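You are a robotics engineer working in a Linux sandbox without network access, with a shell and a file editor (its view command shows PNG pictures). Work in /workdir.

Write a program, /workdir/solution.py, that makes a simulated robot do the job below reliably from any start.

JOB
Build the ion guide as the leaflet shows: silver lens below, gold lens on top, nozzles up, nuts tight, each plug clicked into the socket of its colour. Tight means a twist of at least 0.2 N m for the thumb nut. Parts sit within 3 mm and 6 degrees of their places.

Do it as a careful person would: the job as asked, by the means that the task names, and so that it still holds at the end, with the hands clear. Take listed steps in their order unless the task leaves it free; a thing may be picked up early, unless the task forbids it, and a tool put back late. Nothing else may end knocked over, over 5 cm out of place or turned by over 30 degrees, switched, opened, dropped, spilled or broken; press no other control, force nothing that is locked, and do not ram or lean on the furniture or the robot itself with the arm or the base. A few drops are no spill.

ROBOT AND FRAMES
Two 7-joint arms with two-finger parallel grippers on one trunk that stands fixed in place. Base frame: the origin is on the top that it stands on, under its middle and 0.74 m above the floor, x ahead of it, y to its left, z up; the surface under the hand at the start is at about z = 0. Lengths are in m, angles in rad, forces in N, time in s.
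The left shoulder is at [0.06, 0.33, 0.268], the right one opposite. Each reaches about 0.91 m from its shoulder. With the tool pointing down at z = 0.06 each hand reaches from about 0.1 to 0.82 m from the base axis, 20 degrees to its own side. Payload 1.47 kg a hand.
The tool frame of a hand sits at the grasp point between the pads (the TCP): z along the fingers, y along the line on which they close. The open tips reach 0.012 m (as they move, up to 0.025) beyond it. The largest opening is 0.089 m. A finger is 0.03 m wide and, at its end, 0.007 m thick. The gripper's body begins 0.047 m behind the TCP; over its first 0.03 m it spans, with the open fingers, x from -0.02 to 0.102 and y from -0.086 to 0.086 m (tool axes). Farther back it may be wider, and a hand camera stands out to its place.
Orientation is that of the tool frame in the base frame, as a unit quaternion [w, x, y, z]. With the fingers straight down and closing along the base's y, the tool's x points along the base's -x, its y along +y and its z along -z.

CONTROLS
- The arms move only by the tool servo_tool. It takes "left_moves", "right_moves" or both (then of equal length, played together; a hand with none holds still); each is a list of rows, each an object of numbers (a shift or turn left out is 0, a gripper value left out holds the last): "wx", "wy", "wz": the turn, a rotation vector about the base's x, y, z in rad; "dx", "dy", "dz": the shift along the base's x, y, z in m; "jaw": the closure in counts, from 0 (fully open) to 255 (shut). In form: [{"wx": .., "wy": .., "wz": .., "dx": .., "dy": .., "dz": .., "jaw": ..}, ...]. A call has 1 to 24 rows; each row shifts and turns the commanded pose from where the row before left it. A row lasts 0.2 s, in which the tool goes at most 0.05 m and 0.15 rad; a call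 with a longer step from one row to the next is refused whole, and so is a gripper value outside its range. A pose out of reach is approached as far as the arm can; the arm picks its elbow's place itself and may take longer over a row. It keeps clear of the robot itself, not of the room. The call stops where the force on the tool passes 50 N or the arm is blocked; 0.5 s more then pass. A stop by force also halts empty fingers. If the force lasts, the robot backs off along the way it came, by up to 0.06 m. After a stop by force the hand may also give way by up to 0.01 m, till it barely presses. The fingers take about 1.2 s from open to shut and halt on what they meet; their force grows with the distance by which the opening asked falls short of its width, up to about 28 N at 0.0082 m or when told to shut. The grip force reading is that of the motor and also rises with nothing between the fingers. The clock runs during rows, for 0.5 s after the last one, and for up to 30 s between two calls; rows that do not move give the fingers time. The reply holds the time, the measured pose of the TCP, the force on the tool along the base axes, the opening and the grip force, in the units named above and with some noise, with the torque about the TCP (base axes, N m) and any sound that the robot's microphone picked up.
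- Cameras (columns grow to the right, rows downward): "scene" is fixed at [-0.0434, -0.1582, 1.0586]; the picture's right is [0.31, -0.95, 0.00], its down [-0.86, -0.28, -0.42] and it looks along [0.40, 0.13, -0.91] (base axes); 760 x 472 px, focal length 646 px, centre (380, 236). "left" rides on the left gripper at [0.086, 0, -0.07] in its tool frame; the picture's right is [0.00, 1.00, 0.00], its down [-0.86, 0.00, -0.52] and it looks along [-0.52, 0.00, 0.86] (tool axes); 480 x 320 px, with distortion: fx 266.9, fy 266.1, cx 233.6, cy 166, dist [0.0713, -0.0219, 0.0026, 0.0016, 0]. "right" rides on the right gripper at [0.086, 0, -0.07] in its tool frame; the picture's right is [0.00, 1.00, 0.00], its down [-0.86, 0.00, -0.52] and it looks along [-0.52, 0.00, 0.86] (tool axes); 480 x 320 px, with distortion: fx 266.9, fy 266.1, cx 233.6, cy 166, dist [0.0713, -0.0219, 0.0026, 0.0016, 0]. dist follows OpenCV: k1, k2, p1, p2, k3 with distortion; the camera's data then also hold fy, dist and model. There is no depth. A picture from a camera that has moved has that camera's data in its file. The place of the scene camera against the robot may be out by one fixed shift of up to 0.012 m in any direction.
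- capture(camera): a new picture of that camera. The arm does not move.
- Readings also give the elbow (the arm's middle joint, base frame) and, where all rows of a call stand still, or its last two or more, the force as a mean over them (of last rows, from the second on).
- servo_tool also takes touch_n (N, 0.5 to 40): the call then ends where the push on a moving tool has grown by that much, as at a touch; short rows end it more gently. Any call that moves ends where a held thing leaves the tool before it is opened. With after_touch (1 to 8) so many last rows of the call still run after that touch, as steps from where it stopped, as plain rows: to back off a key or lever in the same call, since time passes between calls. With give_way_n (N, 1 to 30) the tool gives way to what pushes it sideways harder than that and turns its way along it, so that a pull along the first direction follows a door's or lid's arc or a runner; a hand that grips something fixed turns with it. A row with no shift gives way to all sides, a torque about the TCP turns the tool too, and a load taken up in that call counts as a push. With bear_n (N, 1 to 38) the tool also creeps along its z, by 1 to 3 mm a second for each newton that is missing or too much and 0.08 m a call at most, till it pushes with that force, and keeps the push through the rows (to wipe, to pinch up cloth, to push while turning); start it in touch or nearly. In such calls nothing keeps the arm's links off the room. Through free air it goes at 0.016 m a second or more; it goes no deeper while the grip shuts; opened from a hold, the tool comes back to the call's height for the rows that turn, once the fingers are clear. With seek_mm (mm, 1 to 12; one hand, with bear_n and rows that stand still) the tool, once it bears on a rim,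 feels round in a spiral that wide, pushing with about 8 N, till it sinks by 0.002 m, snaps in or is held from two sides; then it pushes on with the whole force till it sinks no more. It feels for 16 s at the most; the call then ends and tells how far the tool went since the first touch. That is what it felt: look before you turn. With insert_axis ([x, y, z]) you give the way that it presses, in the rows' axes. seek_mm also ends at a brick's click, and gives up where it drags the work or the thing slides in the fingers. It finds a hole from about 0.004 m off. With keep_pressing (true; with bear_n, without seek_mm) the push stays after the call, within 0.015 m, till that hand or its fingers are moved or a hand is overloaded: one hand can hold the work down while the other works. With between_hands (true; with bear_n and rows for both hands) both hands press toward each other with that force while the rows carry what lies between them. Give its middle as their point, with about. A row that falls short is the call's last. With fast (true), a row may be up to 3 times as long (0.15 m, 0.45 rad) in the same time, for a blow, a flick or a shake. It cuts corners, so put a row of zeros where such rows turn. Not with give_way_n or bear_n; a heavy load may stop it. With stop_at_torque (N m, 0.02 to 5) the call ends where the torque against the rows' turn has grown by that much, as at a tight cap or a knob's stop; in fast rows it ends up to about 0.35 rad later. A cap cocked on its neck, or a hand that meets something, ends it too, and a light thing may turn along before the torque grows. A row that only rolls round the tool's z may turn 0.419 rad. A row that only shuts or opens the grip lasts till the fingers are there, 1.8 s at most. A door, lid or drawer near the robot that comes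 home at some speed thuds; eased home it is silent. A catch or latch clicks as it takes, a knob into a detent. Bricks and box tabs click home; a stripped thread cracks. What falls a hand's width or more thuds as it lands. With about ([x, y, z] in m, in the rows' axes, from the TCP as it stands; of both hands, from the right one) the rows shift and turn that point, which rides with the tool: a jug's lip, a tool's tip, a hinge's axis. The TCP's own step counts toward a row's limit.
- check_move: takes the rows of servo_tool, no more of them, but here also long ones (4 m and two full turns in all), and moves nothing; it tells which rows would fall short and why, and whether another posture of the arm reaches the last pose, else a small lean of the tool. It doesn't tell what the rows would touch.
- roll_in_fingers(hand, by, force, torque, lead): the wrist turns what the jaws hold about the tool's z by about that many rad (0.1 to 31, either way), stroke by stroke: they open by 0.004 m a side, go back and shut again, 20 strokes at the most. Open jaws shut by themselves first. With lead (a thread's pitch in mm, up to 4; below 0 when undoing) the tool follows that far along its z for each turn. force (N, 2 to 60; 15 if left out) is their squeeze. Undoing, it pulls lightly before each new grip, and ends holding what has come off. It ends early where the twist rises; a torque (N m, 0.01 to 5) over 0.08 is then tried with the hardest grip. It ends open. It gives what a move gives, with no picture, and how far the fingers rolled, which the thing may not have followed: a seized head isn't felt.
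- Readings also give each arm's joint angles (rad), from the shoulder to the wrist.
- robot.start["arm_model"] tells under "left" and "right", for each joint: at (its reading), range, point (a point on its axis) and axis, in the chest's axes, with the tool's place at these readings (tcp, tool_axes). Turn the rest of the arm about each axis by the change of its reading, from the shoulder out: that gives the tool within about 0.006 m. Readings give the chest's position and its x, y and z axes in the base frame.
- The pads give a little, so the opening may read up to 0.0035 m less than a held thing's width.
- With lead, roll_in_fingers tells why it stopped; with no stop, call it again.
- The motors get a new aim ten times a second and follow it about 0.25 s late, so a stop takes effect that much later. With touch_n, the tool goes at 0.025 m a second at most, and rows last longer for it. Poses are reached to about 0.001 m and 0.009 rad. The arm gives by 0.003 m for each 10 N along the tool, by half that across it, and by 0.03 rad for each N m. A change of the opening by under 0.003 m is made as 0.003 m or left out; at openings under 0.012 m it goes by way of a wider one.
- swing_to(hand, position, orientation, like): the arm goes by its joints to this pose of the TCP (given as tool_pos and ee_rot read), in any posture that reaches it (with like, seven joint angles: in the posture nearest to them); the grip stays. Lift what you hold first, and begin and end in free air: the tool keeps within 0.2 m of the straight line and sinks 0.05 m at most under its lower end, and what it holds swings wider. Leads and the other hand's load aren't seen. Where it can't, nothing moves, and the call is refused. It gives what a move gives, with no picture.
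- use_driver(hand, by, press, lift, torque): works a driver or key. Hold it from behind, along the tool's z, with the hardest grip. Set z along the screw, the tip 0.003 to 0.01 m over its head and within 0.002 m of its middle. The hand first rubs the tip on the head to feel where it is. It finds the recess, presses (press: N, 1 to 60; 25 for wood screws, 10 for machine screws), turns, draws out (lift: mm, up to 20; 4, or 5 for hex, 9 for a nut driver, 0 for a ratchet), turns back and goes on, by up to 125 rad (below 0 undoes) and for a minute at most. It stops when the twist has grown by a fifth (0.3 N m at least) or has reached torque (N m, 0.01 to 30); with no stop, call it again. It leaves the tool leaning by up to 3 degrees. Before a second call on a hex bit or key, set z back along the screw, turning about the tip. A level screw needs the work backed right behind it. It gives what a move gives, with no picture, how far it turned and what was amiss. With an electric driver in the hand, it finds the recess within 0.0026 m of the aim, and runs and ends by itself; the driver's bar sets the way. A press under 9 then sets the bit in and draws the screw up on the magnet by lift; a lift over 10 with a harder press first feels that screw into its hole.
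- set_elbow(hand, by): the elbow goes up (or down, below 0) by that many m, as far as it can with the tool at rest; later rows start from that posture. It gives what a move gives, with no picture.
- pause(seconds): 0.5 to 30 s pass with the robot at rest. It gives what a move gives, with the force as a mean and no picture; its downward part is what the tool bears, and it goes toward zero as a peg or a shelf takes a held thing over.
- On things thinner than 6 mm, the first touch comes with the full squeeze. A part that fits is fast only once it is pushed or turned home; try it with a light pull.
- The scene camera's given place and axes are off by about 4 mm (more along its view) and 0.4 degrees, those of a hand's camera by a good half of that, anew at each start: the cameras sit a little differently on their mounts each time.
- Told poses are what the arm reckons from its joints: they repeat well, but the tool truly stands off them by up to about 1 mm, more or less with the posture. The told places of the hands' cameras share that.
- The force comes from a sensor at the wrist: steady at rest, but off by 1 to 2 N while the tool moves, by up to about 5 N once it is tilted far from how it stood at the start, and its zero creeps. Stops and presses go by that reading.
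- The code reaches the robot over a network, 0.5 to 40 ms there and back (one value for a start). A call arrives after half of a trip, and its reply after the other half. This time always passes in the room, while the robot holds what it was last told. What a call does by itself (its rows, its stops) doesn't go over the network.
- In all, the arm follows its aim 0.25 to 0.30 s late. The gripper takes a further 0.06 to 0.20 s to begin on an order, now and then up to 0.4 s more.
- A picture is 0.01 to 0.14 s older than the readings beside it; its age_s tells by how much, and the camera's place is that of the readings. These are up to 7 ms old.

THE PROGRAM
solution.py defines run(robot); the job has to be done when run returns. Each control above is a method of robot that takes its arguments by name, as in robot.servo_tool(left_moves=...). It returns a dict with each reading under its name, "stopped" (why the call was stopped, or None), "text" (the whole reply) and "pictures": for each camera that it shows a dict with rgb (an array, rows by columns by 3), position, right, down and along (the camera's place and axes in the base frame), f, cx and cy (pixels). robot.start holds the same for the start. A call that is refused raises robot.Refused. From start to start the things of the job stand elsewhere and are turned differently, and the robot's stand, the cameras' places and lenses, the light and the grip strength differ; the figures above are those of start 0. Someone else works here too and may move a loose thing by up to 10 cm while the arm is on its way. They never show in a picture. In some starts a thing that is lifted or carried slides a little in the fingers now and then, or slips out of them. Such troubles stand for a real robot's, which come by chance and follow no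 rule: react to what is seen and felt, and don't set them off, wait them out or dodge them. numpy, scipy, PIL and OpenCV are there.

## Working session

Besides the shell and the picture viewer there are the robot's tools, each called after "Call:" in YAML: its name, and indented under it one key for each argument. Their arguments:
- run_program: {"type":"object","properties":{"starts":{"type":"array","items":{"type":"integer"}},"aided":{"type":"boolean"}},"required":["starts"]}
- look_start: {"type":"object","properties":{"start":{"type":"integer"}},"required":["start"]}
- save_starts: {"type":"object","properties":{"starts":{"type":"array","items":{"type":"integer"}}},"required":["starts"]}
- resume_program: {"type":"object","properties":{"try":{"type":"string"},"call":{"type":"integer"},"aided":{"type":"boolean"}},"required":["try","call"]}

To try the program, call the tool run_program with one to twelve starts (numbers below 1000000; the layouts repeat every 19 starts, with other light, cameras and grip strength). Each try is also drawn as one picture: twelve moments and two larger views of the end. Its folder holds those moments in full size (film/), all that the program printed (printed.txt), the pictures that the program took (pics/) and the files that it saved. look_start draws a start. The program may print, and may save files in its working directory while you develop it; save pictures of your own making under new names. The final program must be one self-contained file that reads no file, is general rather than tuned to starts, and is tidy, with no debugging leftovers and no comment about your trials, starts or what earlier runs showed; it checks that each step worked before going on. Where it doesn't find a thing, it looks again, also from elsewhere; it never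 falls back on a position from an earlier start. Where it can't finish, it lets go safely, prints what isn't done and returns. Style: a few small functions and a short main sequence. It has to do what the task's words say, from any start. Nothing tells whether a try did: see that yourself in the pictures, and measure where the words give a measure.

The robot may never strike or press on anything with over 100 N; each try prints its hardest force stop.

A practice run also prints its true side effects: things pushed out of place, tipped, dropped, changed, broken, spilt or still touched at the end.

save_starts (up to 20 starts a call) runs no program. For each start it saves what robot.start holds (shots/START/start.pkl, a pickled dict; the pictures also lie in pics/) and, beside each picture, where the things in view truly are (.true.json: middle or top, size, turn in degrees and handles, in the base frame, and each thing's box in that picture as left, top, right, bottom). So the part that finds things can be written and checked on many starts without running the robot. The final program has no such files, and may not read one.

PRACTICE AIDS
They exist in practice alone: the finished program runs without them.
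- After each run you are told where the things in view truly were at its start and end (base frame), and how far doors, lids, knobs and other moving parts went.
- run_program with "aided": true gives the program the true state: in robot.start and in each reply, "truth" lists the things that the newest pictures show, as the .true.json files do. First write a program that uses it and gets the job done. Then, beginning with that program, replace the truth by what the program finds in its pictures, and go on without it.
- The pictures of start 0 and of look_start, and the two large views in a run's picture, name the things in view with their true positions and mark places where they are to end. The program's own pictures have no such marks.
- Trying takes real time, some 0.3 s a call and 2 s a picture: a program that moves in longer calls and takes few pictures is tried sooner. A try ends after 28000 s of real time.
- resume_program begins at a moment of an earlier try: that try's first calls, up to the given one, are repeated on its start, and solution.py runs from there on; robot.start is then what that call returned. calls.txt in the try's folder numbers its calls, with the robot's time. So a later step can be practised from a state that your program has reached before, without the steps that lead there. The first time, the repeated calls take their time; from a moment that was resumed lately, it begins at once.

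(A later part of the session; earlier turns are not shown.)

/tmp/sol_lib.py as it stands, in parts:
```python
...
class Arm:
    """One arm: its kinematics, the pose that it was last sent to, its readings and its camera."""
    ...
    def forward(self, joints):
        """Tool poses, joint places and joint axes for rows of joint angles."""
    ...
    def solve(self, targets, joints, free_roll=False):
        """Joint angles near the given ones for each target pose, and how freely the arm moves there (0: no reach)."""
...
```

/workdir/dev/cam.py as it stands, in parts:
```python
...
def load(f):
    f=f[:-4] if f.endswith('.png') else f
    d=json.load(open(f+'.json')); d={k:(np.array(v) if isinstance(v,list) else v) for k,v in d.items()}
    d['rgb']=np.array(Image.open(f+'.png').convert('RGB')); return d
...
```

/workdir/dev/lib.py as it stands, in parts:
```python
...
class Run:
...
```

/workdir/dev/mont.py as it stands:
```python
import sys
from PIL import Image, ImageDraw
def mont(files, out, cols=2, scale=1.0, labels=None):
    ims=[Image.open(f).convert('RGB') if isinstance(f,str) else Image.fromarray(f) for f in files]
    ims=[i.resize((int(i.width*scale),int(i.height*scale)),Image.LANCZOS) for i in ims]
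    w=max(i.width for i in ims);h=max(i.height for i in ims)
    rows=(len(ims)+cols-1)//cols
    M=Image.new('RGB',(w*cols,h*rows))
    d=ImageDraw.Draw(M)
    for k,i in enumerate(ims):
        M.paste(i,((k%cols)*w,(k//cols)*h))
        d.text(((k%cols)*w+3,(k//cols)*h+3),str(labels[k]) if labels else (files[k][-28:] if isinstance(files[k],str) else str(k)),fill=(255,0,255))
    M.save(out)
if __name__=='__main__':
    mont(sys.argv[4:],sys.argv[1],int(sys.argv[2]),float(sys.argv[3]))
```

```bash
cd /workdir && cat dev/hooks.py dev/build.py dev/lib.py && ls runs | tail -20
```

```text
# ---- dev hooks
import pickle, time, os, traceback, re
np.set_printoptions(precision=4, suppress=True, linewidth=200)
LOG = open('log.txt', 'w'); STATE = {'n': 0, 'clock': 0, 'truth': [], 'caps': 0}
TN = {'guide flange':'flange','entrance lens':'silver lens','exit lens':'gold lens','rod yoke':'yoke','lens spacer':'spacer','pole rod':'rod','thumb nut':'nut','red shorting plug':'red plug','blue shorting plug':'blue plug','plug stand':'stand','rod stand':'rack','ion guide leaflet':'leaflet','lens rest':'tray'}
def log(*a): print('%d %.0f' % (STATE['n'], STATE['clock']), *a, file=LOG, flush=True)
class Spy:
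    def __init__(s, robot): s._r = robot; s.start = robot.start; s.Refused = robot.Refused
    def __getattr__(s, name):
        f = getattr(s._r, name)
        def call(**k):
            STATE['n'] += 1
            try: r = f(**k)
            except s._r.Refused as e:
                log('   REFUSED', name, str(e)[:200]); raise
            STATE['clock'] = r.get('clock', STATE['clock'])
            if name == 'check_move':
                if 'fall short' in r['text']: log('   CHECK', r['text'][:200])
                return r
            if name == 'roll_in_fingers': log('   ROLL', re.sub(r'\s+', ' ', r['text'])[:300], r['stopped'])
            if name == 'capture': STATE['truth'] = r.get('truth', []); STATE['caps'] += 1; return r
            h = k.get('hand') or ('left' if 'left_moves' in k else 'right' if 'right_moves' in k else None)
            if h:
                rows = k.get(h + '_moves', []); o = {a: b for a, b in k.items() if 'moves' not in a and a not in ('hand', 'position', 'orientation', 'like')}
                d = np.array([[x.get(c, 0) for c in ('dx', 'dy', 'dz')] for x in rows]).sum(0) * 1000 if rows else ''
                extra = {a: b for a, b in r.items() if not a.startswith(('left_', 'right_', 'chest')) and a not in ('text', 'pictures', 'clock', 'stopped', 'truth') and 'allow a turn' not in a and 'head pan' not in a}
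                log('   .', name[:5], h[0], np.round(d, 1) if rows else '', rows[0].get('jaw', '') if rows else '', o or '', '->', np.round(np.array(r[h + '_tool_pos']) * 1000, 1), 'F', r[h + '_contact_force'], 'Tz', r[h + '_ft_torque'][2], 'w', r[h + '_opening'], re.sub(r'stopped in row \d+ \(\w+ hand\): ', 'STOP ', r['stopped'] or '').replace('the force on the tool changed by as much as was asked', 'touch').split(';')[0][:90], extra or '')
            return r
        return call
def truth_of(kind, pose):
    c = apply(pose, SHAPES[kind].middle); T = [t for t in STATE['truth'] if TN.get(t['name']) == kind]
    if not T: return ''
    t = min(T, key=lambda t: length(c - t['centre']))
    return 'err %s tilt %s yaw %s' % (np.round((c - t['centre']) * 1000, 1), t['tilt'], t['yaw'])
def wrapf(name, before=None, after=None):
    f = globals()[name]
    def g(*a, **k):
        t0 = time.process_time(); m = before(*a, **k) if before else None
        r = f(*a, **k)
        if after: after(r, m, time.process_time() - t0, *a, **k)
        return r
    globals()[name] = g
def rv(a, b): return np.round(turn_between(a, b), 3)
wrapf('measure', None, lambda r, m, t, bench, thing, guess, *a, **k: STATE.get('quiet') or log('  measure', thing.kind, 'q %.2f' % r[1], 'moved', np.round((r[0] - guess)[:3, 3] * 1000, 1), rv(guess, r[0]), truth_of(thing.kind, r[0]), ))
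wrapf('measure_held', lambda part, v: part.offset.copy(), lambda r, m, t, part, v: log('  held', part.kind, 'q %.2f' % r, 'moved', np.round((apply(part.offset, part.shape.middle) - apply(m, part.shape.middle)) * 1000, 1), rv(m, part.offset), truth_of(part.kind, part.pose), ))
def located(r, m, t, bench, thing, views):
    STATE.update(quiet=0)
    if thing.lost or thing.strayed or not np.allclose(m, thing.pose) and m[2, 3] > -1: log(' LOCATE', thing.kind, '%.1fs' % t, np.round(apply(thing.pose, thing.shape.middle), 3), 'axis', np.round(thing.pose[:3, 2], 2), truth_of(thing.kind, thing.pose))
wrapf('locate', lambda bench, thing, views: (STATE.update(quiet=1), thing.pose)[1], located)
def desc(w): return '%s c%.1f tilt %.2f at %s J%s' % (w.arm.side, w.cost, np.arctan2(w.tool[2, 0], -w.tool[2, 2]), np.round(w.tool[:3, 3], 3), np.round(w.joints, 1))
wrapf('reach_round', lambda bench, part, way: log('PICK', part.kind, desc(way)))
for nm in ('set_down', 'mount'): wrapf(nm, lambda bench, way, *a, nm=nm: log(nm.upper(), way.arm.load.kind, desc(way)))
def flatten(bench):
    objs = [*bench.arms, *bench.things]; ix = lambda o: None if o is None else [o is x for x in objs].index(True)
    return dict(arms=[{k: v for k, v in vars(a).items() if k not in ('robot', 'load', 'grip')} for a in bench.arms],
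                things=[(t.kind, t.offset, ix(t.carrier), t.mounted, t.last_seen) for t in bench.things], n=STATE['n'])
def unflatten(d, robot):
    bench = Bench.__new__(Bench); bench.arms = []; bench.dead_ends = []; bench.last_way = None
    for v in d['arms']:
        a = Arm.__new__(Arm); vars(a).update(v); a.robot = robot; a.load = a.grip = None; bench.arms.append(a)
    bench.things = [Thing(k, o) for k, o, *_ in d['things']]; objs = [*bench.arms, *bench.things]
    for t, (k, o, c, m, l) in zip(bench.things, d['things']): t.carrier = None if c is None else objs[c]; t.mounted = m; t.last_seen = l
    bench.flange, bench.rack = bench.all('flange')[0], bench.all('rack')[0]
    return bench
def begin(bench, task, *a):
    STATE['step'] = STATE.get('step', -2) + 1
    log('STEP', STATE['step'], task.__name__, a[0] if a and isinstance(a[0], str) else ''); pickle.dump(dict(flatten(bench), step=STATE['step']), open('state_%02d_%04d.pkl' % (max(STATE['step'], 0), STATE['n']), 'wb'))
wrapf('persist', begin)
wrapf('calibrate', lambda b, arm: arm.mount.copy(), lambda r, m, t, b, arm: log('CAL', arm.side, np.round((inverse(m) @ arm.mount)[:3, 3] * 1000, 1), rv(m, arm.mount), truth_of('flange', b.flange.pose)))
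REC = {'views': {}, 'calls': []}
_look = Arm.look
def look(self):
    v = _look(self); v.n = STATE['caps']
    REC['views'][v.n] = dict(call=STATE['n'], side=self.side, tool=v.tool, mount=self.mount, opening=self.opening, tint=self.tint, truth=STATE['truth'])
    return v
Arm.look = look
def rec(name, thing, pose, views, bench=None, **k):
    REC['calls'].append(dict(name=name, n=STATE['n'], kind=thing.kind, pose=pose, offset=thing.offset.copy(), views=[v.n for v in views], last_seen=thing.last_seen,
        things=bench and [(t.kind, t.pose if t.carrier not in bench.arms else None, t.offset, t is thing, t.mounted) for t in bench.things], **k))
wrapf('measure', lambda bench, thing, guess, views, *a, **k: STATE.get('quiet') or rec('measure', thing, guess, views, bench, args=a))
wrapf('measure_held', lambda part, views: rec('held', part, part.pose, views))
wrapf('locate', lambda bench, thing, views: thing.strayed and thing.lost and rec('locate', thing, thing.pose, views, bench))
wrapf('recover', lambda b, e: log('RECOVER', repr(e)))
real_run = run
def run(robot):
    try: real_run(Spy(robot))
    except Exception as e:
        log(traceback.format_exc()); print('FAILED', repr(e)[:100])
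    log('END'); pickle.dump(REC, open('rec.pkl', 'wb'))
import glob,sys
def build(extra=(),out='/workdir/solution.py'):
    s=''.join(open(f).read() for f in sorted(glob.glob('/workdir/src/*.py')))
    for e in extra: s+='\n\n'+open(e).read()
    open(out,'w').write(s); return s
if __name__=='__main__': print(len(build(sys.argv[1:]).splitlines()),'lines')
import sys,glob,json,pickle,time
sys.path.insert(0,'/workdir/dev')
from build import build
exec(compile(build(out='/tmp/sol_lib.py'),'/tmp/sol_lib.py','exec'))
from cam import load
from mont import mont
np.set_printoptions(precision=4,suppress=True,linewidth=170)
def draw(view,bodies,scale=3,crop=None,col=(255,0,255),self_only=False):
    im=cv2.resize(view.rgb.astype(np.uint8),None,fx=scale,fy=scale,interpolation=cv2.INTER_CUBIC)
    allp=[]
    for sh,po in bodies:
        _,px,_=view.outline(sh,po); allp.append(px)
        for u in px: cv2.circle(im,tuple(np.round((u+.5)*scale-.5).astype(int)),1 if scale>2 else 0,col,-1)
    if crop:
        px=np.vstack(allp); c=((px.min(0)+px.max(0))/2*scale).astype(int) if len(px) else np.array([240,160])*scale
        im=cv2.getRectSubPix(im,crop,tuple(map(float,c)))
    return im
def tpose(t,z=None):
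    p=shift(t['centre'][0],t['centre'][1],t['foot_top_z'][0] if z is None else z)@spin(np.radians(t['yaw']))
    if 'plug' in t['name'] and 'stand' not in t['name']:
        p=shift(*t['centre'])@spin(np.radians(t['yaw']))@pitch(-np.pi/2)@shift(0,0,-0.0165)
    return p
NAMES={'guide flange':'flange','entrance lens':'silver lens','exit lens':'gold lens','rod yoke':'yoke','lens spacer':'spacer','pole rod':'rod','thumb nut':'nut','red shorting plug':'red plug','blue shorting plug':'blue plug','plug stand':'stand','rod stand':'rack','ion guide leaflet':'leaflet','lens rest':'tray'}
def survey(i):
    return pickle.load(open(glob.glob('/workdir/runs/01[12]_start%d/survey.pkl'%(19+i))[0],'rb'))
MOUNT = shift(0.0857, 0, -0.0705) @ pitch(-0.5432) @ spin(np.pi / 2)
FLAT=[.005,.005,.002,.01,.01,.1]

def hview(pic,opening=.089,corr=np.eye(4)):
    tool=camera_pose(pic)@inverse(MOUNT); return View(pic,tool,MOUNT@corr,[(fingers(round(opening*1000)),tool)])

def sviews(i):
    pics,truth=survey(i); V=[]
    for h in('left','right'):
        W=[hview(p[3]) for p in pics if p[0]==h]
        for v in W: v.blockers.append((ROBOT_FEET,np.eye(4))); v.hand=h
        t=table_tint(W)
        for v in W: v.balance(t)
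        V+=W
    return V,truth
class Run:
    def __init__(s,d):
        s.d=d if d.startswith('/') else '/workdir/runs/'+d; s.R=pickle.load(open(s.d+'/rec.pkl','rb')); s.F=[f for f in sorted(glob.glob(s.d+'/pics/*.png'),key=lambda f:int(f.split('/')[-1].split('_')[0])) if '/000_' not in f]
        s.calls=s.R['calls']
    def view(s,n):
        r=s.R['views'][n]; v=View(load(s.F[n-1]),r['tool'],r['mount'],[(ROBOT_FEET,UPRIGHT),(fingers(round(1000*r['opening'])),r['tool'])]); v.truth=r['truth']; v.side=r['side']
        if r['tint'] is not None: v.balance(r['tint'])
        return v
    def views(s,c): return [s.view(n) for n in c['views']]
    def at(s,n,name=None): return [c for c in s.calls if c['n']==n and name in(None,c['name'])]
012_start37
013_start7
014_start24
014_start30
014_start31
014_start36
015_start1
015_start3
016_start1
016_start3
016_start7
017_start1
018_start0
018_start1
018_start3
018_start4
018_start5
018_start8
019_start0
020_start1
```

View /workdir/start0/pics/000_scene.png

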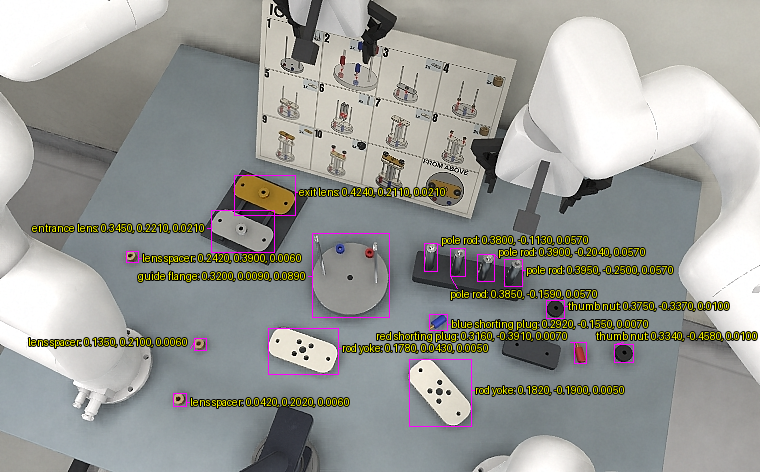

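```bash
cd /workdir && python dev/ev.py runs/018_start4 runs/018_start8 | cut -c1-400; cat dev/brief.py; cat dev/ev.py
```

```text
== runs/018_start4
  0 red plug@105 down Blocked(left cant get down there) down
  1 blue plug@172 down (blue plug does not go in) down
  3 spacer@347 SLIP@375 Missing(spacer)
  5 yoke@487 Missing(yoke) down
  6 rod@613 Blocked(right did not get through)x3 STOP@666the force on the tool passed Blocked(right did not get through)x8 downx6
== runs/018_start8
  1 blue plug@165 (blue plug does not go in) down STOP@266the arm was blocked {'the lef Blocked(left did not get through) Blocked(left cant get down there) down Missing(blue plug) (blue plug does not go in)
import sys,re
# brief.py runs/X [from_call to_call] : compact log
for d in [a for a in sys.argv[1:] if not a.isdigit()]:
    R=[int(a) for a in sys.argv[1:] if a.isdigit()]; print('==',d)
    for l in open(d+'/log.txt'):
        m=re.match(r'(\d+) ',l)
        if R and (not m or not R[0]<=int(m[1])<=R[1]): continue
        if not R and (' . ' in l and 'touch' not in l and 'heard' not in l and 'STOP' not in l or 'discover' in l or 'STEP' in l or not m and not l.startswith(('Setback','Missing','  File'))and 'Error' not in l): continue
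        l=re.sub(r'\s+',' ',l).replace('[ ','[').replace(' ]',']').replace("{'touch_n': ",'t').replace('-0. ','0 ').replace('0. ','0 ').replace('-0.]','0]').replace(', ',' ')
        print(l[:210])
import sys,re,itertools
# ev.py runs/X... : one line per step with the setbacks
for d in sys.argv[1:]:
    print('==',d); steps=[]
    for l in open(d+'/log.txt'):
        w=l.split()
        if ' STEP ' in l: steps.append([' '.join(w[3:4]+w[5:] or w[3:])+'@'+w[0]])
        elif 'RECOVER' in l: steps[-1].append(re.sub(r"the |is not where it should be|[\"']|Setback|hand |arm ",'',l.split('RECOVER')[1].strip()).replace(' )',')'))
        elif 'left the tool' in l: steps[-1].append('SLIP@'+w[0])
        elif 'SET_DOWN' in l: steps[-1].append('down')
        elif 'Error' in l: steps[-1].append(l.strip()[:80])
        elif 'STOP' in l and 'touch' not in l: steps[-1].append('STOP@'+w[0]+l.split('STOP')[1][:30].strip())
    for s in steps:
        if len(s)>1: print(' ',' '.join(k+('x%d'%n if n>1 else '') for k,n in ((k,len(list(g))) for k,g in itertools.groupby(s)))[:420])
```

```bash
cd /workdir && python dev/brief.py runs/018_start4 365 560 | grep -v "pause\|swing" | cut -c1-190 | head -130
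```

```text
== runs/018_start4
366 475 . servo r [-70.4 -38. 0.1] -> [292.4 -82. 221.9] F [-0.2 -0.2 0.2] Tz 0.03 w 0.016 
368 476 held spacer q 0.98 moved [0.1 0.2 0.3] [0 -0.001 0.] err [0.2 -0.2 -1.3] tilt 1 yaw -127.0 
368 476 measure flange q 0.84 moved [1.1 -0.6 1.] [-0.001 -0.004 -0.009] err [1. -0.7 0.9] tilt 0 yaw -107.0 
369 477 . servo r [35.2 19. 0] -> [327.9 -62.4 222.1] F [-0.3 -0.1 0.2] Tz 0.02 w 0.016 
370 478 . servo r [1. -0.4 -9.9] -> [328.7 -62.6 211.9] F [-0.2 -0.4 0.1] Tz 0.03 w 0.016 
372 479 held spacer q 0.94 moved [-0.1 0 0.] [0 0 0.] err [0 -0.5 -1.2] tilt 0 yaw -128.0 
373 480 . servo r [0 0 0.1] -> [328.6 -62.7 212.1] F [-0.3 -0.2 0.1] Tz 0.02 w 0.016 
374 481 . servo r [0 0 -10.] t6} -> [328.8 -62.6 201.9] F [-0.2 -0.1 0.1] Tz 0.02 w 0.016 
375 485 . servo r [0 0 -112.1] t10} -> [328.6 -63. 134.] F [-0.1 0.1 0.1] Tz 0.0 w 0.0056 STOP the held thing left the tool {'stopped in row 2 (right hand)': 'the held thing left the tool; t
375 485 RECOVER Missing('the spacer is not where it should be') 
376 486 . servo r [0 0 0] 216 -> [328.6 -63. 133.9] F [-0.2 -0.2 0.0] Tz 0.04 w 0.014 
377 487 . servo r [0 0 152.] -> [328.1 -63.1 286.4] F [-0.1 -0.1 0.2] Tz 0.02 w 0.014 
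427 538 LOCATE spacer 5.2s [0.264 0.3 0.009] axis [-1. -0.01 0] err [6.4 -0.1 2.5] tilt 0 yaw 165.0 
427 538 PICK spacer right c0.8 tilt 0.80 at [0.267 0.138 0.029] J[1.2 0 -0.4 2.1 0.9 1.1 -1.8] 
430 557 . servo r [0 0 0] 166 -> [267.2 137.6 285.7] F [0.2 -0.1 0.1] Tz 0.0 w 0.0308 
431 558 . servo r [0 0 -206.8] -> [267.8 138.3 78.9] F [0.2 -0.3 -0.3] Tz -0.01 w 0.0308 
433 559 measure spacer q 0.98 moved [1.1 -0.1 0] [0 0 0.] err [0.7 -0.6 0] tilt 0 yaw 72.0 
434 560 . servo r [1.1 -0.1 -25.] -> [268.7 137.8 53.3] F [0.3 0.0 0.0] Tz 0.0 w 0.0308 
435 562 . servo r [0 0 -25.] t7} -> [268.7 137.7 29.2] F [0.1 -0.3 0.7] Tz 0.0 w 0.0308 
436 563 . servo r [0 0 0] 255 -> [268.8 137.8 29.5] F [0.4 0.2 1.2] Tz 0.0 w 0.0165 
437 565 . servo r [0 0 256.8] -> [268.1 137.1 285.6] F [0.1 0.0 -0.2] Tz 0.0 w 0.0165 
437 565 MOUNT spacer right c2.0 tilt 0.80 at [0.339 -0.074 0.092] J[0.8 0 -0.5 2. 0.6 1.7 -2.3] 
440 568 . servo r [-21.3 -33.8 -63.8] -> [317.4 -107.4 222.1] F [0.0 0.0 0.0] Tz 0.01 w 0.0165 
443 570 . servo r [42.6 67.7 0.] -> [359.4 -39.6 222.2] F [0.1 -0.1 0.0] Tz -0.01 w 0.0165 
445 571 held spacer q 0.88 moved [-0.4 0.1 0.3] [0 -0.001 0.] err [0.4 -0.5 -1.] tilt 0 yaw 90.0 
445 571 measure flange q 0.85 moved [-0.3 0 -0.4] [0.002 0.003 0.003] err [0.9 -0.9 0.5] tilt 0 yaw -107.0 
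446 572 . servo r [-21.3 -33.8 0] -> [338.5 -73.8 221.9] F [0.2 0.0 0.3] Tz 0.02 w 0.0165 
447 573 . servo r [-0.3 -0.3 -10.6] -> [337.9 -74.2 211.] F [0.2 0.1 0.0] Tz 0.01 w 0.0165 
449 574 held spacer q 0.92 moved [0 0 0.1] [0 0 0.] err [0.5 -0.8 -0.7] tilt 0 yaw 90.0 
450 574 . servo r [0 0 0.1] -> [337.8 -74. 211.4] F [0.3 0.1 0.0] Tz 0.03 w 0.0165 
451 576 . servo r [0 0 -10.] t6} -> [338.4 -73.6 201.4] F [0.0 0.0 0.1] Tz 0.01 w 0.0165 
452 581 . servo r [0 0 -111.1] t10} -> [338.3 -73.8 90.7] F [0.0 0.0 0.1] Tz 0.0 w 0.0165 
453 582 . servo r [0 0 0] 185 -> [338.3 -73.8 90.7] F [0.1 0.0 0.0] Tz 0.0 w 0.0244 
454 584 . servo r [0 0 195.4] -> [337.6 -74.2 286.4] F [0.2 -0.1 0.2] Tz -0.01 w 0.0244 
455 586 . servo r [-57.2 36.1 -6.] -> [280.7 -37.5 280.3] F [0.0 0.0 -0.1] Tz 0.0 w 0.0244 
457 586 measure flange q 0.85 moved [-0.5 0.5 -0.1] [-0.001 -0.002 0.002] err [0.3 -0.4 0.3] tilt 0 yaw -107.0 
457 586 measure spacer q 0.63 moved [0 -0.1 0.8] [0 -0.001 0] err [-0.6 -0.4 1.1] tilt 0 yaw -132.0 
457 586 STEP 4 install spacer 
457 586 PICK spacer right c0.8 tilt 0.80 at [0.216 0.145 0.029] J[1.3 0 -0.4 2.1 0.9 1.2 -1.9] 
460 596 . servo r [0 0 0] 166 -> [215.8 145.7 285.6] F [0.1 0.0 -0.1] Tz 0.01 w 0.0305 
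461 598 . servo r [0 0 -206.8] -> [216. 145.3 78.7] F [0.1 -0.1 0.0] Tz -0.01 w 0.0305 
463 599 measure spacer q 0.85 moved [0.6 0.2 0] [0 0 0.] err [0.9 -0.4 0] tilt 0 yaw -45.0 
464 600 . servo r [0.6 0.2 -25.] -> [216.4 145.9 54.] F [0.2 -0.2 0.0] Tz 0.0 w 0.0305 
465 601 . servo r [0 0 -25.] t7} -> [216.3 145.8 29.4] F [0.0 0.3 0.7] Tz 0.01 w 0.0305 
466 603 . servo r [0 0 0] 255 -> [216.5 145.6 29.6] F [-0.4 -1.4 3.6] Tz 0.03 w 0.0168 
467 604 . servo r [0 0 256.8] -> [216.4 145.3 285.8] F [-0.1 0.2 0.0] Tz 0.01 w 0.0168 
467 604 MOUNT spacer right c2.0 tilt 0.80 at [0.312 -0.159 0.091] J[0.7 -0.2 -0.5 2.2 0.5 1.7 -2.4] 
470 608 . servo r [-21.1 -34. -63.8] -> [290.9 -193. 222.2] F [0.1 -0.1 0.1] Tz 0.0 w 0.0168 
473 610 . servo r [42.3 67.9 0.1] -> [332.1 -124.7 222.1] F [0.2 -0.1 0.1] Tz 0.0 w 0.0168 
475 611 held spacer q 0.87 moved [-0.4 0.1 0.3] [0 -0.001 0.] err [0.1 -0.8 -1.1] tilt 0 yaw -36.0 
475 611 measure flange q 0.78 moved [0.3 -0.6 0.3] [0.005 -0.002 -0.008] err [0.4 -1.4 0.6] tilt 0 yaw -107.0 
476 612 . servo r [-21.1 -34. 0] -> [310.9 -159.4 221.7] F [0.2 -0.2 0.0] Tz 0.0 w 0.0168 
477 612 . servo r [-0.9 -1.6 -10.1] -> [310.4 -160.6 211.8] F [0.1 0.0 0.0] Tz 0.0 w 0.0168 
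479 614 held spacer q 0.80 moved [-0.1 0.1 0.] [0 0 0.] err [0.4 -0.4 -1.2] tilt 1 yaw -37.0 
480 614 . servo r [0 0 0.1] -> [310.3 -160.6 212.] F [0.2 0.1 0.1] Tz 0.01 w 0.0168 
481 616 . servo r [0 0 -10.] t6} -> [310.5 -160.5 201.9] F [0.3 0.2 -0.1] Tz 0.0 w 0.0168 
482 621 . servo r [0 0 -111.7] t10} -> [311.1 -160.4 90.5] F [2.1 3.6 1.5] Tz 0.0 w 0.0168 
483 623 . servo r [0 0 0] 184 -> [311.1 -160.3 90.2] F [0.3 0.3 0.0] Tz 0.03 w 0.0249 
484 624 . servo r [0 0 195.5] -> [310 -161.2 285.7] F [0.2 0.1 0.0] Tz 0.02 w 0.0249 
485 626 . servo r [-56.2 37.1 -6.] -> [254.8 -123.9 279.6] F [0.4 0.3 -0.3] Tz 0.0 w 0.0249 
487 627 measure flange q 0.77 moved [0 0 -0.4] [-0.005 0.001 0.007] err [0.5 -1. 0.2] tilt 0 yaw -107.0 
487 627 measure spacer q 0.72 moved [0 0 -0.4] [0 0 0] err [0.5 -1. -0.2] tilt 0 yaw -40.0 
487 627 STEP 5 install yoke 
487 627 PICK yoke left c2.2 tilt -0.00 at [0.115 -0.087 0.024] J[1.6 -0.2 -0.1 2.1 0 1.3 -1.6] 
491 635 . servo l [0 0 0] 71 -> [115.1 -86.3 284.8] F [0.0 -0.1 -0.3] Tz -0.02 w 0.0644 
492 636 . servo l [0 0 -211.2] -> [115.3 -86.7 74.] F [-0.3 -0.1 -0.1] Tz -0.01 w 0.0644 
494 637 measure yoke q 0.97 moved [0.3 0 0.2] [0 0 0.003] err [0.3 0.4 0.4] tilt 0 yaw -174.0 
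495 639 . servo l [0.2 0 -24.8] -> [115.6 -87.4 49.2] F [-0.2 0.0 -0.3] Tz -0.01 w 0.0644 
496 640 . servo l [0 0 -25.] t7} -> [115.4 -87.6 24.9] F [-0.4 0.1 -0.6] Tz -0.01 w 0.0644 
497 642 . servo l [0 0 0] 255 -> [115.3 -87.2 24.8] F [-0.4 0.0 -0.3] Tz 0.0 w 0.0501 
498 644 . servo l [0 0 261.] -> [115.3 -86.7 284.6] F [-0.5 0.2 -3.0] Tz -0.01 w 0.0501 
498 644 MOUNT yoke left c1.8 tilt -0.00 at [0.319 -0.113 0.106] J[1.1 0.1 -0.1 1.7 0 1.3 -0.8] 
501 648 . servo l [38.3 -11.7 -68.3] -> [356.9 -124.8 217.] F [-0.2 0.1 -2.2] Tz -0.01 w 0.0501 
504 650 . servo l [-76.5 23.3 -0.2] -> [279.7 -101.9 217.2] F [-0.5 -0.1 -2.3] Tz -0.01 w 0.0501 
506 651 held yoke q 0.98 moved [-0.1 0.1 -0.3] [-0.001 0.003 -0.002] err [-0.2 0.2 0.2] tilt 0 yaw -107.0 
506 651 measure flange q 0.89 moved [-0.6 0.1 -0.3] [-0.003 0.002 -0.002] err [0 -0.5 -0.1] tilt 0 yaw -107.0 
507 653 . servo l [38.3 -11.7 0.1] -> [318.5 -112.8 217.3] F [-0.4 -0.1 -2.3] Tz -0.01 w 0.0501 
508 654 . servo l [-0.6 0.7 -10.8] -> [317.5 -111.8 205.5] F [-0.3 0.1 -2.4] Tz -0.01 w 0.0501 
510 655 held yoke q 0.97 moved [0 0 0] [0 0 0] err [0.5 0.3 0.7] tilt 0 yaw -107.0 
511 656 . servo l [0 0 0] -> [317.5 -111.8 205.8] F [-0.2 0.2 -2.2] Tz -0.01 w 0.0501 
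512 658 . servo l [0 0 -10.] t6} -> [317.8 -111.8 196.3] F [-0.4 -0.3 -2.1] Tz -0.01 w 0.0501 
513 662 . servo l [0 0 -91.8] t10} -> [318. -111.6 104.6] F [-0.1 -0.2 -2.4] Tz -0.02 w 0.0501 
514 663 . servo l [0 0 0] 88 -> [318.1 -111.6 104.5] F [0.0 0.0 -0.5] Tz -0.01 w 0.0585 
515 665 . servo l [0 0 181.] -> [318. -112.9 284.3] F [-0.3 -0.1 -0.6] Tz -0.01 w 0.0585 
516 666 . servo l [-17.6 -57.8 -5.] -> [300.3 -170.3 279.8] F [-0.7 -0.1 -0.4] Tz -0.01 w 0.0585 
518 667 measure flange q 0.93 moved [0.3 -0.3 0.1] [0.003 0 0.002] err [0.3 -1.1 0.] tilt 0 yaw -107.0 
518 667 measure yoke q 0.81 moved [-0.2 0.2 8.1] [0.005 -0.002 0.001] err [0.2 -0.9 0.1] tilt 6 yaw -107.0 
518 667 RECOVER Missing('the yoke is not where it should be') 
```

```bash
cd /workdir && python dev/brief.py runs/018_start8 240 300 | grep -v "pause" | cut -c1-200 | head -70; tail -5 runs/018_start8/log.txt | cut -c1-200
```

```text
== runs/018_start8
240 275 . servo l [0 0 6.] -> [327.8 3.9 63.6] F [3.2 3.4 -0.3] Tz -0.16 w 0.014 
241 275 . servo l [2.1 1.2 -2.1] -> [330.1 4.8 60.7] F [3.3 3.1 -0.4] Tz -0.13 w 0.014 
243 276 held blue plug q 0.66 moved [0.5 0 -0.3] [0 0.005 0.] err [2.5 1. -0.6] tilt 2 yaw -150.0 
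244 277 . servo l [0.5 0.3 0.] -> [330 5. 61.3] F [3.5 3.4 -0.5] Tz -0.15 w 0.014 
245 279 . servo l [0 0 -10.] t6} -> [330.9 5.2 56.1] F [3.9 3.7 -0.8] Tz -0.15 w 0.014 STOP touch {'stopped in row 6 (left hand)': "the force on the tool changed by as much as was asked; the commanded
246 280 . servo l [0 0 6.] -> [330.3 5.4 62.] F [3.8 3.5 -0.4] Tz -0.13 w 0.014 
247 281 . servo l [-3.3 0.9 -0.5] -> [327.6 6.2 62.2] F [3.5 3.7 -0.6] Tz -0.17 w 0.014 
249 282 held blue plug q 0.64 moved [0.2 0 -0.2] [0 0.004 0.] err [2. 1.4 0.1] tilt 2 yaw -150.0 
250 283 . servo l [0.2 0.1 -0.1] -> [327.7 6.8 61.6] F [3.7 3.8 -0.7] Tz -0.16 w 0.014 
251 284 . servo l [0 0 -10.] t6} -> [327.5 5.7 57.3] F [3.0 3.4 0.6] Tz -0.16 w 0.014 STOP touch {'stopped in row 6 (left hand)': "the force on the tool changed by as much as was asked; the commanded 
252 285 . servo l [0 0 6.] -> [327.7 6.3 63.2] F [3.4 3.3 -0.5] Tz -0.14 w 0.014 
252 285 RECOVER Setback('the blue plug does not go in') 
253 287 . servo l [0 0 238.7] -> [327.6 6.6 301.7] F [3.9 3.4 -1.0] Tz -0.13 w 0.014 
253 287 SET_DOWN blue plug left c2.3 tilt 0.80 at [0.184 -0.113 0.029] J[1.5 -0.4 -0.4 2.4 0.8 0.8 -1.5] 
254 294 . swing l -> [184.5 -112.3 301.8] F [-2.7 -2.2 1.9] Tz 0.14 w 0.014 
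256 296 . servo l [0 0 -222.6] -> [184.9 -112.5 79.] F [-2.8 -1.9 1.9] Tz 0.18 w 0.014 
257 299 . servo l [0 0 -52.] t6} -> [184.5 -112.7 28.9] F [-2.6 -2.3 2.5] Tz 0.17 w 0.014 STOP touch {'stopped in row 2 (left hand)': "the force on the tool changed by as much as was asked; the comman
258 300 . servo l [0 0 0] 192 -> [184.4 -112.6 28.8] F [-2.7 -2.2 1.8] Tz 0.15 w 0.0216 
259 302 . servo l [0 0 273.1] -> [184.7 -112.7 302.2] F [-3.0 -2.2 2.1] Tz 0.17 w 0.0216 
259 302 PICK blue plug left c1.2 tilt 0.97 at [0.187 -0.109 0.028] J[1.6 -0.4 -0.6 2.5 1. 0.7 -1.7] 
260 304 . swing l -> [186.1 -108.5 302.2] F [-3.3 -2.1 2.0] Tz 0.23 w 0.0216 
262 304 . servo l [0 0 0] 175 -> [186.1 -108.6 302.3] F [-3.2 -2.3 2.0] Tz 0.22 w 0.0275 
263 306 . servo l [0 0 -224.3] -> [187.1 -108.3 76.9] F [-3.2 -2.3 2.2] Tz 0.21 w 0.0275 
265 307 measure blue plug q 0.49 moved [-0.7 1.5 0] [0 0 0] 
265 307 measure blue plug q 0.35 moved [-0.6 1.2 0] [0 0 -0.01] 
266 308 . servo l [-0.6 1.5 -25.] -> [186.1 -108.6 74.1] F [-3.7 -2.9 2.6] Tz 0.22 w 0.0275 STOP the arm was blocked {'the left wrist leant on something up to 14 N': '' 'stops so far': 1 'stopped in r
266 308 RECOVER Blocked('the left hand did not get through') 
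267 309 . servo l [0 0 0] 153 -> [187.5 -109.1 74.4] F [-3.4 -2.5 2.2] Tz 0.24 w 0.0356 {'the left wrist leant on something up to 8 N': '' 'stops so far': 1} 
268 311 . servo l [0 0 227.9] -> [187. -108.5 303.3] F [-3.6 -2.6 2.3] Tz 0.25 w 0.0356 {'the left wrist leant on something up to 5 N': '' 'stops so far': 1} 
268 311 PICK blue plug left c0.9 tilt -0.00 at [0.18 -0.118 0.026] J[1.4 -0.1 -0.1 1.9 0 1.3 -0.8] 
269 315 . swing l -> [179.6 -117.5 301.9] F [-0.4 0.4 0.0] Tz 0.0 w 0.0356 {'stops so far': 1} 
270 315 CHECK left hand would fall short: row 1 2 3 4 (row 1: the arm would meet the other arm; short by 0.182 m and 0.0 rad; another posture of the arm reaches the last pose) 
270 315 RECOVER Blocked("the left arm can't get down there") 
270 315 PICK blue plug left c0.9 tilt -0.00 at [0.18 -0.118 0.026] J[1.1 -0.1 0.2 1.9 0 1.3 2.3] 
271 320 . swing l -> [179.5 -117.3 302.] F [-0.3 0.0 -0.2] Tz -0.01 w 0.0356 {'stops so far': 1} 
273 322 . servo l [0 0 0] 175 -> [179.6 -117.3 302.] F [-0.2 -0.3 -0.1] Tz -0.01 w 0.0275 {'stops so far': 1} 
274 323 . servo l [0 0 -225.9] -> [179.8 -117.4 76.4] F [0.1 -0.1 0.2] Tz 0.0 w 0.0275 {'stops so far': 1} 
276 324 measure blue plug q 0.40 moved [-0.3 0.9 0] [0 0 -0.009] 
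276 324 measure blue plug q 0.24 moved [-1.6 -1.5 0] [0 0 0.007] 
277 325 . servo l [-0.1 0.8 -25.] -> [180.2 -117. 51.9] F [-0.6 -0.3 0.4] Tz 0.0 w 0.0275 {'stops so far': 1} 
278 327 . servo l [0 0 -25.] t7} -> [180.2 -116.8 26.] F [-0.1 -0.1 0.3] Tz -0.01 w 0.0275 {'stops so far': 1} 
279 328 . servo l [0 0 0] 255 -> [180.3 -116.9 26.1] F [0.0 0.0 0.6] Tz 0.0 w 0.0137 {'stops so far': 1} 
280 330 . servo l [0 0 275.9] -> [179.5 -115.8 302.] F [-0.2 -0.1 -0.6] Tz -0.01 w 0.0137 {'stops so far': 1} 
280 330 SET_DOWN blue plug left c2.5 tilt -0.00 at [0.179 -0.12 0.026] J[1.4 0 -0.1 1.9 0 1.3 -1.8] 
281 342 . swing l -> [179.1 -120 301.7] F [-0.5 -0.2 0.1] Tz 0.0 w 0.0137 {'stops so far': 1} 
283 343 . servo l [0 0 -225.8] -> [178.8 -119.9 76.6] F [0.2 0.0 0.2] Tz 0.0 w 0.0137 {'stops so far': 1} 
284 346 . servo l [0 0 -52.] t6} -> [179.3 -119.9 26.2] F [-0.3 -0.1 0.8] Tz 0.0 w 0.0137 STOP touch {'stops so far': 1 'stopped in row 2 (left hand)': "the force on the tool changed by as much as was
285 348 . servo l [0 0 0] 193 -> [179.2 -119.8 26.1] F [-0.1 0.0 0.1] Tz 0.0 w 0.0212 {'stops so far': 1} 
286 349 . servo l [0 0 275.8] -> [178.9 -118.8 301.6] F [-0.5 -0.2 -0.2] Tz 0.01 w 0.0212 {'stops so far': 1} 
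286 349 PICK blue plug left c1.6 tilt 0.97 at [0.167 -0.12 0.028] J[1.3 0 0.5 2.1 -1. 1.4 2.1] 
287 355 . swing l -> [166.7 -120.1 301.4] F [3.6 4.9 0.9] Tz -0.61 w 0.0212 {'stops so far': 1} 
289 356 . servo l [0 0 0] 175 -> [167.1 -120 301.8] F [3.1 4.9 1.1] Tz -0.62 w 0.0284 {'stops so far': 1} 
290 358 . servo l [0 0 -224.3] -> [166.9 -120.4 77.] F [3.5 4.9 1.0] Tz -0.6 w 0.0284 {'stops so far': 1} 
292 359 measure blue plug q 0.54 moved [1.4 0 0] [0 0 -0.004] err [-0.1 0.1 0] tilt 90 yaw -90.0 
292 359 measure blue plug q 0.32 moved [1.7 0.2 0] [0 0 -0.007] err [-8.8 0.1 0] tilt 90 yaw -90.0 
293 360 . servo l [1.4 0.1 -25.] -> [168.3 -120.3 52.2] F [3.3 4.9 0.8] Tz -0.62 w 0.0284 {'stops so far': 1} 
294 362 . servo l [0 0 -25.] t7} -> [168.9 -119.4 27.3] F [3.1 5.0 1.5] Tz -0.64 w 0.0284 {'stops so far': 1} 
295 363 . servo l [0 0 0] 255 -> [168.9 -119.4 27.3] F [3.1 4.9 1.4] Tz -0.62 w 0.0137 {'stops so far': 1} 
296 365 . servo l [0 0 274.3] -> [168.4 -119.3 301.7] F [3.5 4.8 1.2] Tz -0.61 w 0.0137 {'stops so far': 1} 
296 365 MOUNT blue plug left c1.6 tilt -0.60 at [0.368 0.007 0.053] J[0.7 0.4 0 1.3 0.1 2. 0.2] 
297 368 . swing l -> [368.4 7.3 302.1] F [-0.8 -3.3 -1.6] Tz -0.27 w 0.0137 {'stops so far': 1} 
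299 369 . servo l [20 34.6 -74.5] -> [388.7 41.6 227.5] F [-0.7 -2.9 -0.8] Tz -0.23 w 0.0137 {'stops so far': 1} 
481 546 RECOVER Setback('the blue plug does not go in')
482 548    . servo l [  0.    0.  225.1]   -> [344.9  15.6 301.2] F [1.7, 0.8, -1.4] Tz 0.04 w 0.0137  {'stops so far': 1}
483 550    . swing l    -> [271.8 542.7 329.5] F [0.0, -0.2, 0.1] Tz 0.0 w 0.0137  {'stops so far': 1}
484 551    . swing r    -> [ 272.3 -541.8  330.2] F [0.0, 0.2, -0.2] Tz -0.01 w 0.0887  {'stops so far': 1}
484 551 END
```

```bash
cd /workdir && grep -n "^266 \|^263 " runs/018_start8/log.txt | cut -c1-600; sed -n '263,268p' runs/018_start8/calls.txt | cut -c1-200; cat > /tmp/t1.py <<'E'
exec(open('/workdir/dev/lib.py').read())
import pickle
d=pickle.load(open(sorted(glob.glob('/workdir/runs/018_start8/state_01*'))[0],'rb'))
A=d['arms'][0]; a=Arm.__new__(Arm); vars(a).update(A)
for t in d['things']: print(t[0],np.round(t[1][:3,3],3),round(np.degrees(np.arctan2(t[1][1,0],t[1][0,0]))),t[2])
print(a.pivots,a.axes,a.zero,a.tool)
R=Run('018_start8'); v=[r for r in R.R['views'].values() if r['call']==265][0]
J,_=a.solve(v['tool'][None],np.array([[1.6,-0.4,-0.6,2.5,1.,0.7,-1.7]]))
print(J); p,piv,ax=a.forward(J); print(piv[0],ax[0],p[0])
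E
python /tmp/t1.py
```

```text
186:263 306    . servo l [   0.     0.  -224.3]   -> [ 187.1 -108.3   76.9] F [-3.2, -2.3, 2.2] Tz 0.21 w 0.0275  
189:266 308    . servo l [ -0.6   1.5 -25. ]   -> [ 186.1 -108.6   74.1] F [-3.7, -2.9, 2.6] Tz 0.22 w 0.0275 STOP the arm was blocked {'the left wrist leant on something, up to 14 N': '', 'stops so far': 1, 'stopped in row 1 (left hand)': 'the arm was blocked; the commanded pose is now the measured one'}
190:266 308 RECOVER Blocked('the left hand did not get through')
263 307.3 s pause
264 307.3 s capture
265 308.2 s servo_tool
266 309.4 s servo_tool
267 311.3 s servo_tool
268 314.6 s swing_to
leaflet [ 0.484  0.055 -0.   ] 1 None
flange [0.338 0.071 0.001] -14 None
gold lens [0.4   0.247 0.015] 71 None
yoke [ 0.098 -0.036  0.   ] 82 None
yoke [0.095 0.143 0.   ] 3 None
silver lens [0.325 0.272 0.015] 71 None
tray [ 0.363  0.26  -0.   ] 71 None
rack [ 0.38  -0.147  0.   ] 105 None
stand [ 0.294 -0.215  0.   ] 90 None
nut [ 0.262 -0.089 -0.   ] -72 None
nut [ 0.207 -0.381  0.   ] 55 None
spacer [0.225 0.373 0.   ] 111 None
spacer [0.176 0.318 0.   ] 34 None
spacer [0.279 0.451 0.   ] -16 None
spacer [ 0.208  0.109 -0.   ] -68 None
red plug [-0.026 -0.048  0.019] -120 3
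blue plug [0.236 0.043 0.007] -144 None
rod [-0.069  0.     0.003] 0 9
rod [-0.023  0.     0.003] 0 9
rod [0.023 0.    0.003] 0 9
rod [0.069 0.    0.003] 0 9
[[0.06   0.33   0.2681]
 [0.06   0.33   0.2681]
 [0.0022 0.3769 0.5515]
 [0.0486 0.356  0.5644]
 [0.3618 0.2054 0.5143]
 [0.3618 0.2054 0.5143]
 [0.4298 0.1715 0.4173]] [[ 0.      0.     -1.    ]
 [ 0.6297  0.7769  0.    ]
 [ 0.1973 -0.1599 -0.9672]
 [ 0.4242  0.9034 -0.0628]
 [-0.8357  0.4172  0.3572]
 [ 0.4467  0.8947  0.    ]
 [ 0.0004 -0.0002  1.    ]] [ 0.6812 -0.2567 -0.2499  2.1858 -0.0674  1.206  -2.678 ] [[-1.     -0.0004 -0.0004  0.4298]
 [-0.0004  1.      0.0002  0.1715]
 [ 0.0004  0.0002 -1.      0.2675]
 [ 0.      0.      0.      1.    ]]
[[ 1.8478  0.2883 -0.868   2.5129  1.7832  1.0265 -2.5692]]
[[ 0.06    0.33    0.2681]
 [ 0.06    0.33    0.2681]
 [ 0.0373  0.2499  0.549 ]
 [ 0.0669  0.2076  0.5394]
 [ 0.2339  0.0584  0.269 ]
 [ 0.2339  0.0584  0.269 ]
 [ 0.2482 -0.0005  0.1617]] [[ 0.      0.     -1.    ]
 [ 0.9619 -0.2735  0.    ]
 [ 0.0778  0.2735 -0.9587]
 [ 0.8217  0.527   0.217 ]
 [-0.3949  0.252   0.8835]
 [-0.5749  0.6823 -0.4516]
 [ 0.4085  0.7176  0.5641]] [[-0.2846 -0.8672 -0.4085  0.187 ]
 [-0.487   0.4979 -0.7176 -0.108 ]
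 [ 0.8257 -0.0053 -0.5641  0.0771]
 [ 0.      0.      0.      1.    ]]
```

```bash
cd /workdir && grep -h "ROLL\|roll_\|STEP 1[678]\|measure nut\|PICK nut\|Missing" runs/018_start3/log.txt | sed -n '1,60p' | sed 's/  */ /g' | cut -c1-260 | tail -42
```

```text
842 998 RECOVER Missing('the gold lens is not where it should be')
924 1087 PICK nut left c1.1 tilt 0.00 at [ 0.335 -0.091 0.031] J[ 0.9 0.1 0.1 1.8 -0. 1.3 1.1]
930 1096 PICK nut left c1.1 tilt 0.00 at [ 0.335 -0.091 0.031] J[ 1.1 0.1 -0.1 1.8 0. 1.3 -1.8]
936 1106 PICK nut left c1.5 tilt 0.00 at [ 0.335 -0.091 0.031] J[ 1. 0.1 -0. 1.8 0. 1.3 -0.2]
942 1112 measure nut q 0.80 moved [-1.4 -1.3 -0.1] [-0. -0. 0.] err [-1. 0. 0.] tilt 0 yaw -124.0
966 1135 measure nut q 0.92 moved [-0.4 -0.3 -0.6] [ 0. -0.004 0. ] err [0. 0.1 1. ] tilt 0 yaw -100.0
966 1135 PICK nut right c1.1 tilt 0.00 at [ 0.305 -0.408 0.031] J[-0.3 -0.8 0. 2.5 0. 1.4 0.1]
973 1144 measure nut q 0.89 moved [-1.1 0.2 -0. ] [-0. -0. 0.] err [-0.2 0.6 -0.2] tilt 0 yaw -66.0
1003 1173 measure nut q 0.89 moved [-0.1 0. -1.5] [ 0.002 -0.003 -0. ] err [0. 1.1 0.6] tilt 0 yaw 0.0
1003 1173 STEP 16 tighten 
1003 1173 PICK nut left c0.7 tilt -0.00 at [0.305 0.073 0.198] J[ 0.8 -0.4 -0. 2.3 -0. 1.3 -0. ]
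1010 1181 measure nut q 0.78 moved [-1.5 -0.9 -0.1] [-0. -0. -0.] err [-0.2 0. 1.4] tilt 0 yaw -100.0
1013 1249 ROLL clock: 1248.7 left_tool_pos: [0.3034, 0.0724, 0.1949] left_ee_rot: [-0.001, 0.171, 0.985, -0.005] left_contact_force: [1.3, 0.1, 0.3] left_mean force: [1.39, 0.0, 0.07] left_ft_torque: [-0.03, 0.17, 0.0] left_opening: 0.0408 left_finger_force: 0
1013 1249 . roll_ l {'by': 20, 'lead': 1.0, 'torque': 0.35} -> [303.4 72.4 194.9] F [1.3, 0.1, 0.3] Tz 0.0 w 0.0408 {'fingers rolled': 18.361, 'strokes': 7}
1014 1310 ROLL clock: 1310.5 left_tool_pos: [0.3033, 0.0723, 0.1919] left_ee_rot: [-0.003, 0.262, 0.965, 0.001] left_contact_force: [1.1, -0.3, 0.0] left_mean force: [1.52, 0.1, 0.0] left_ft_torque: [0.03, 0.15, -0.01] left_opening: 0.0405 left_finger_force: 0
1014 1310 . roll_ l {'by': 20, 'lead': 1.0, 'torque': 0.35} -> [303.3 72.3 191.9] F [1.1, -0.3, 0.0] Tz -0.01 w 0.0405 {'fingers rolled': 15.882, 'strokes': 6}
1015 1371 ROLL clock: 1371.3 left_tool_pos: [0.3022, 0.073, 0.1891] left_ee_rot: [-0.006, 0.265, 0.964, 0.007] left_contact_force: [1.2, 0.0, 0.0] left_mean force: [1.31, -0.01, -0.46] left_ft_torque: [-0.02, 0.15, 0.0] left_opening: 0.04 left_finger_force: 0.
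1015 1371 . roll_ l {'by': 20, 'lead': 1.0, 'torque': 0.35} -> [302.2 73. 189.1] F [1.2, 0.0, 0.0] Tz 0.0 w 0.04 {'fingers rolled': 12.566, 'strokes': 6}
1016 1407 ROLL clock: 1407.3 left_tool_pos: [0.3033, 0.0718, 0.1874] left_ee_rot: [-0.005, 0.851, -0.525, -0.004] left_contact_force: [1.0, -0.1, 0.2] left_mean force: [1.04, 0.08, 0.26] left_ft_torque: [0.0, 0.12, -0.01] left_opening: 0.0392 left_finger_force
1016 1407 . roll_ l {'by': 20, 'lead': 1.0, 'torque': 0.35} -> [303.3 71.8 187.4] F [1.0, -0.1, 0.2] Tz -0.01 w 0.0392 the twist at the wrist rose to the torque asked for {'fingers rolled': 3.543, 'strokes': 4}
1020 1410 measure nut q 0.46 moved [0.2 0.1 2.3] [-0.002 -0.001 -0. ] err [-1.2 -1.8 1.2] tilt 0 yaw -45.0
1020 1410 STEP 17 tighten 
1020 1410 PICK nut right c0.7 tilt 0.00 at [ 0.302 -0.018 0.198] J[ 0.9 -0.3 -0. 2.1 -0. 1.3 -0.1]
1027 1419 measure nut q 0.80 moved [ 0.7 2.3 -0.1] [ 0. -0. -0.] err [0.9 1.5 1.5] tilt 3 yaw 0.0
1030 1461 ROLL clock: 1461.2 left_tool_pos: [0.2725, 0.5421, 0.3298] left_ee_rot: [-0.001, 0.924, 0.382, 0.0] left_contact_force: [1.0, 0.0, 0.5] left_mean force: [1.08, 0.07, 0.31] left_ft_torque: [-0.02, 0.13, 0.0] left_opening: 0.0392 left_finger_force: 0.2
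1030 1461 . roll_ r {'by': 20, 'lead': 1.0, 'torque': 0.35} -> [301.7 -16.5 195.5] F [0.1, 0.3, -0.7] Tz 0.01 w 0.04 the twist at the wrist rose to the torque asked for {'fingers rolled': 4.555, 'strokes': 5}
1034 1465 measure nut q 0.36 moved [-0.4 -0.5 1.8] [ 0.002 -0.003 -0. ] err [1.1 2. 1.4] tilt 0 yaw -80.0
```

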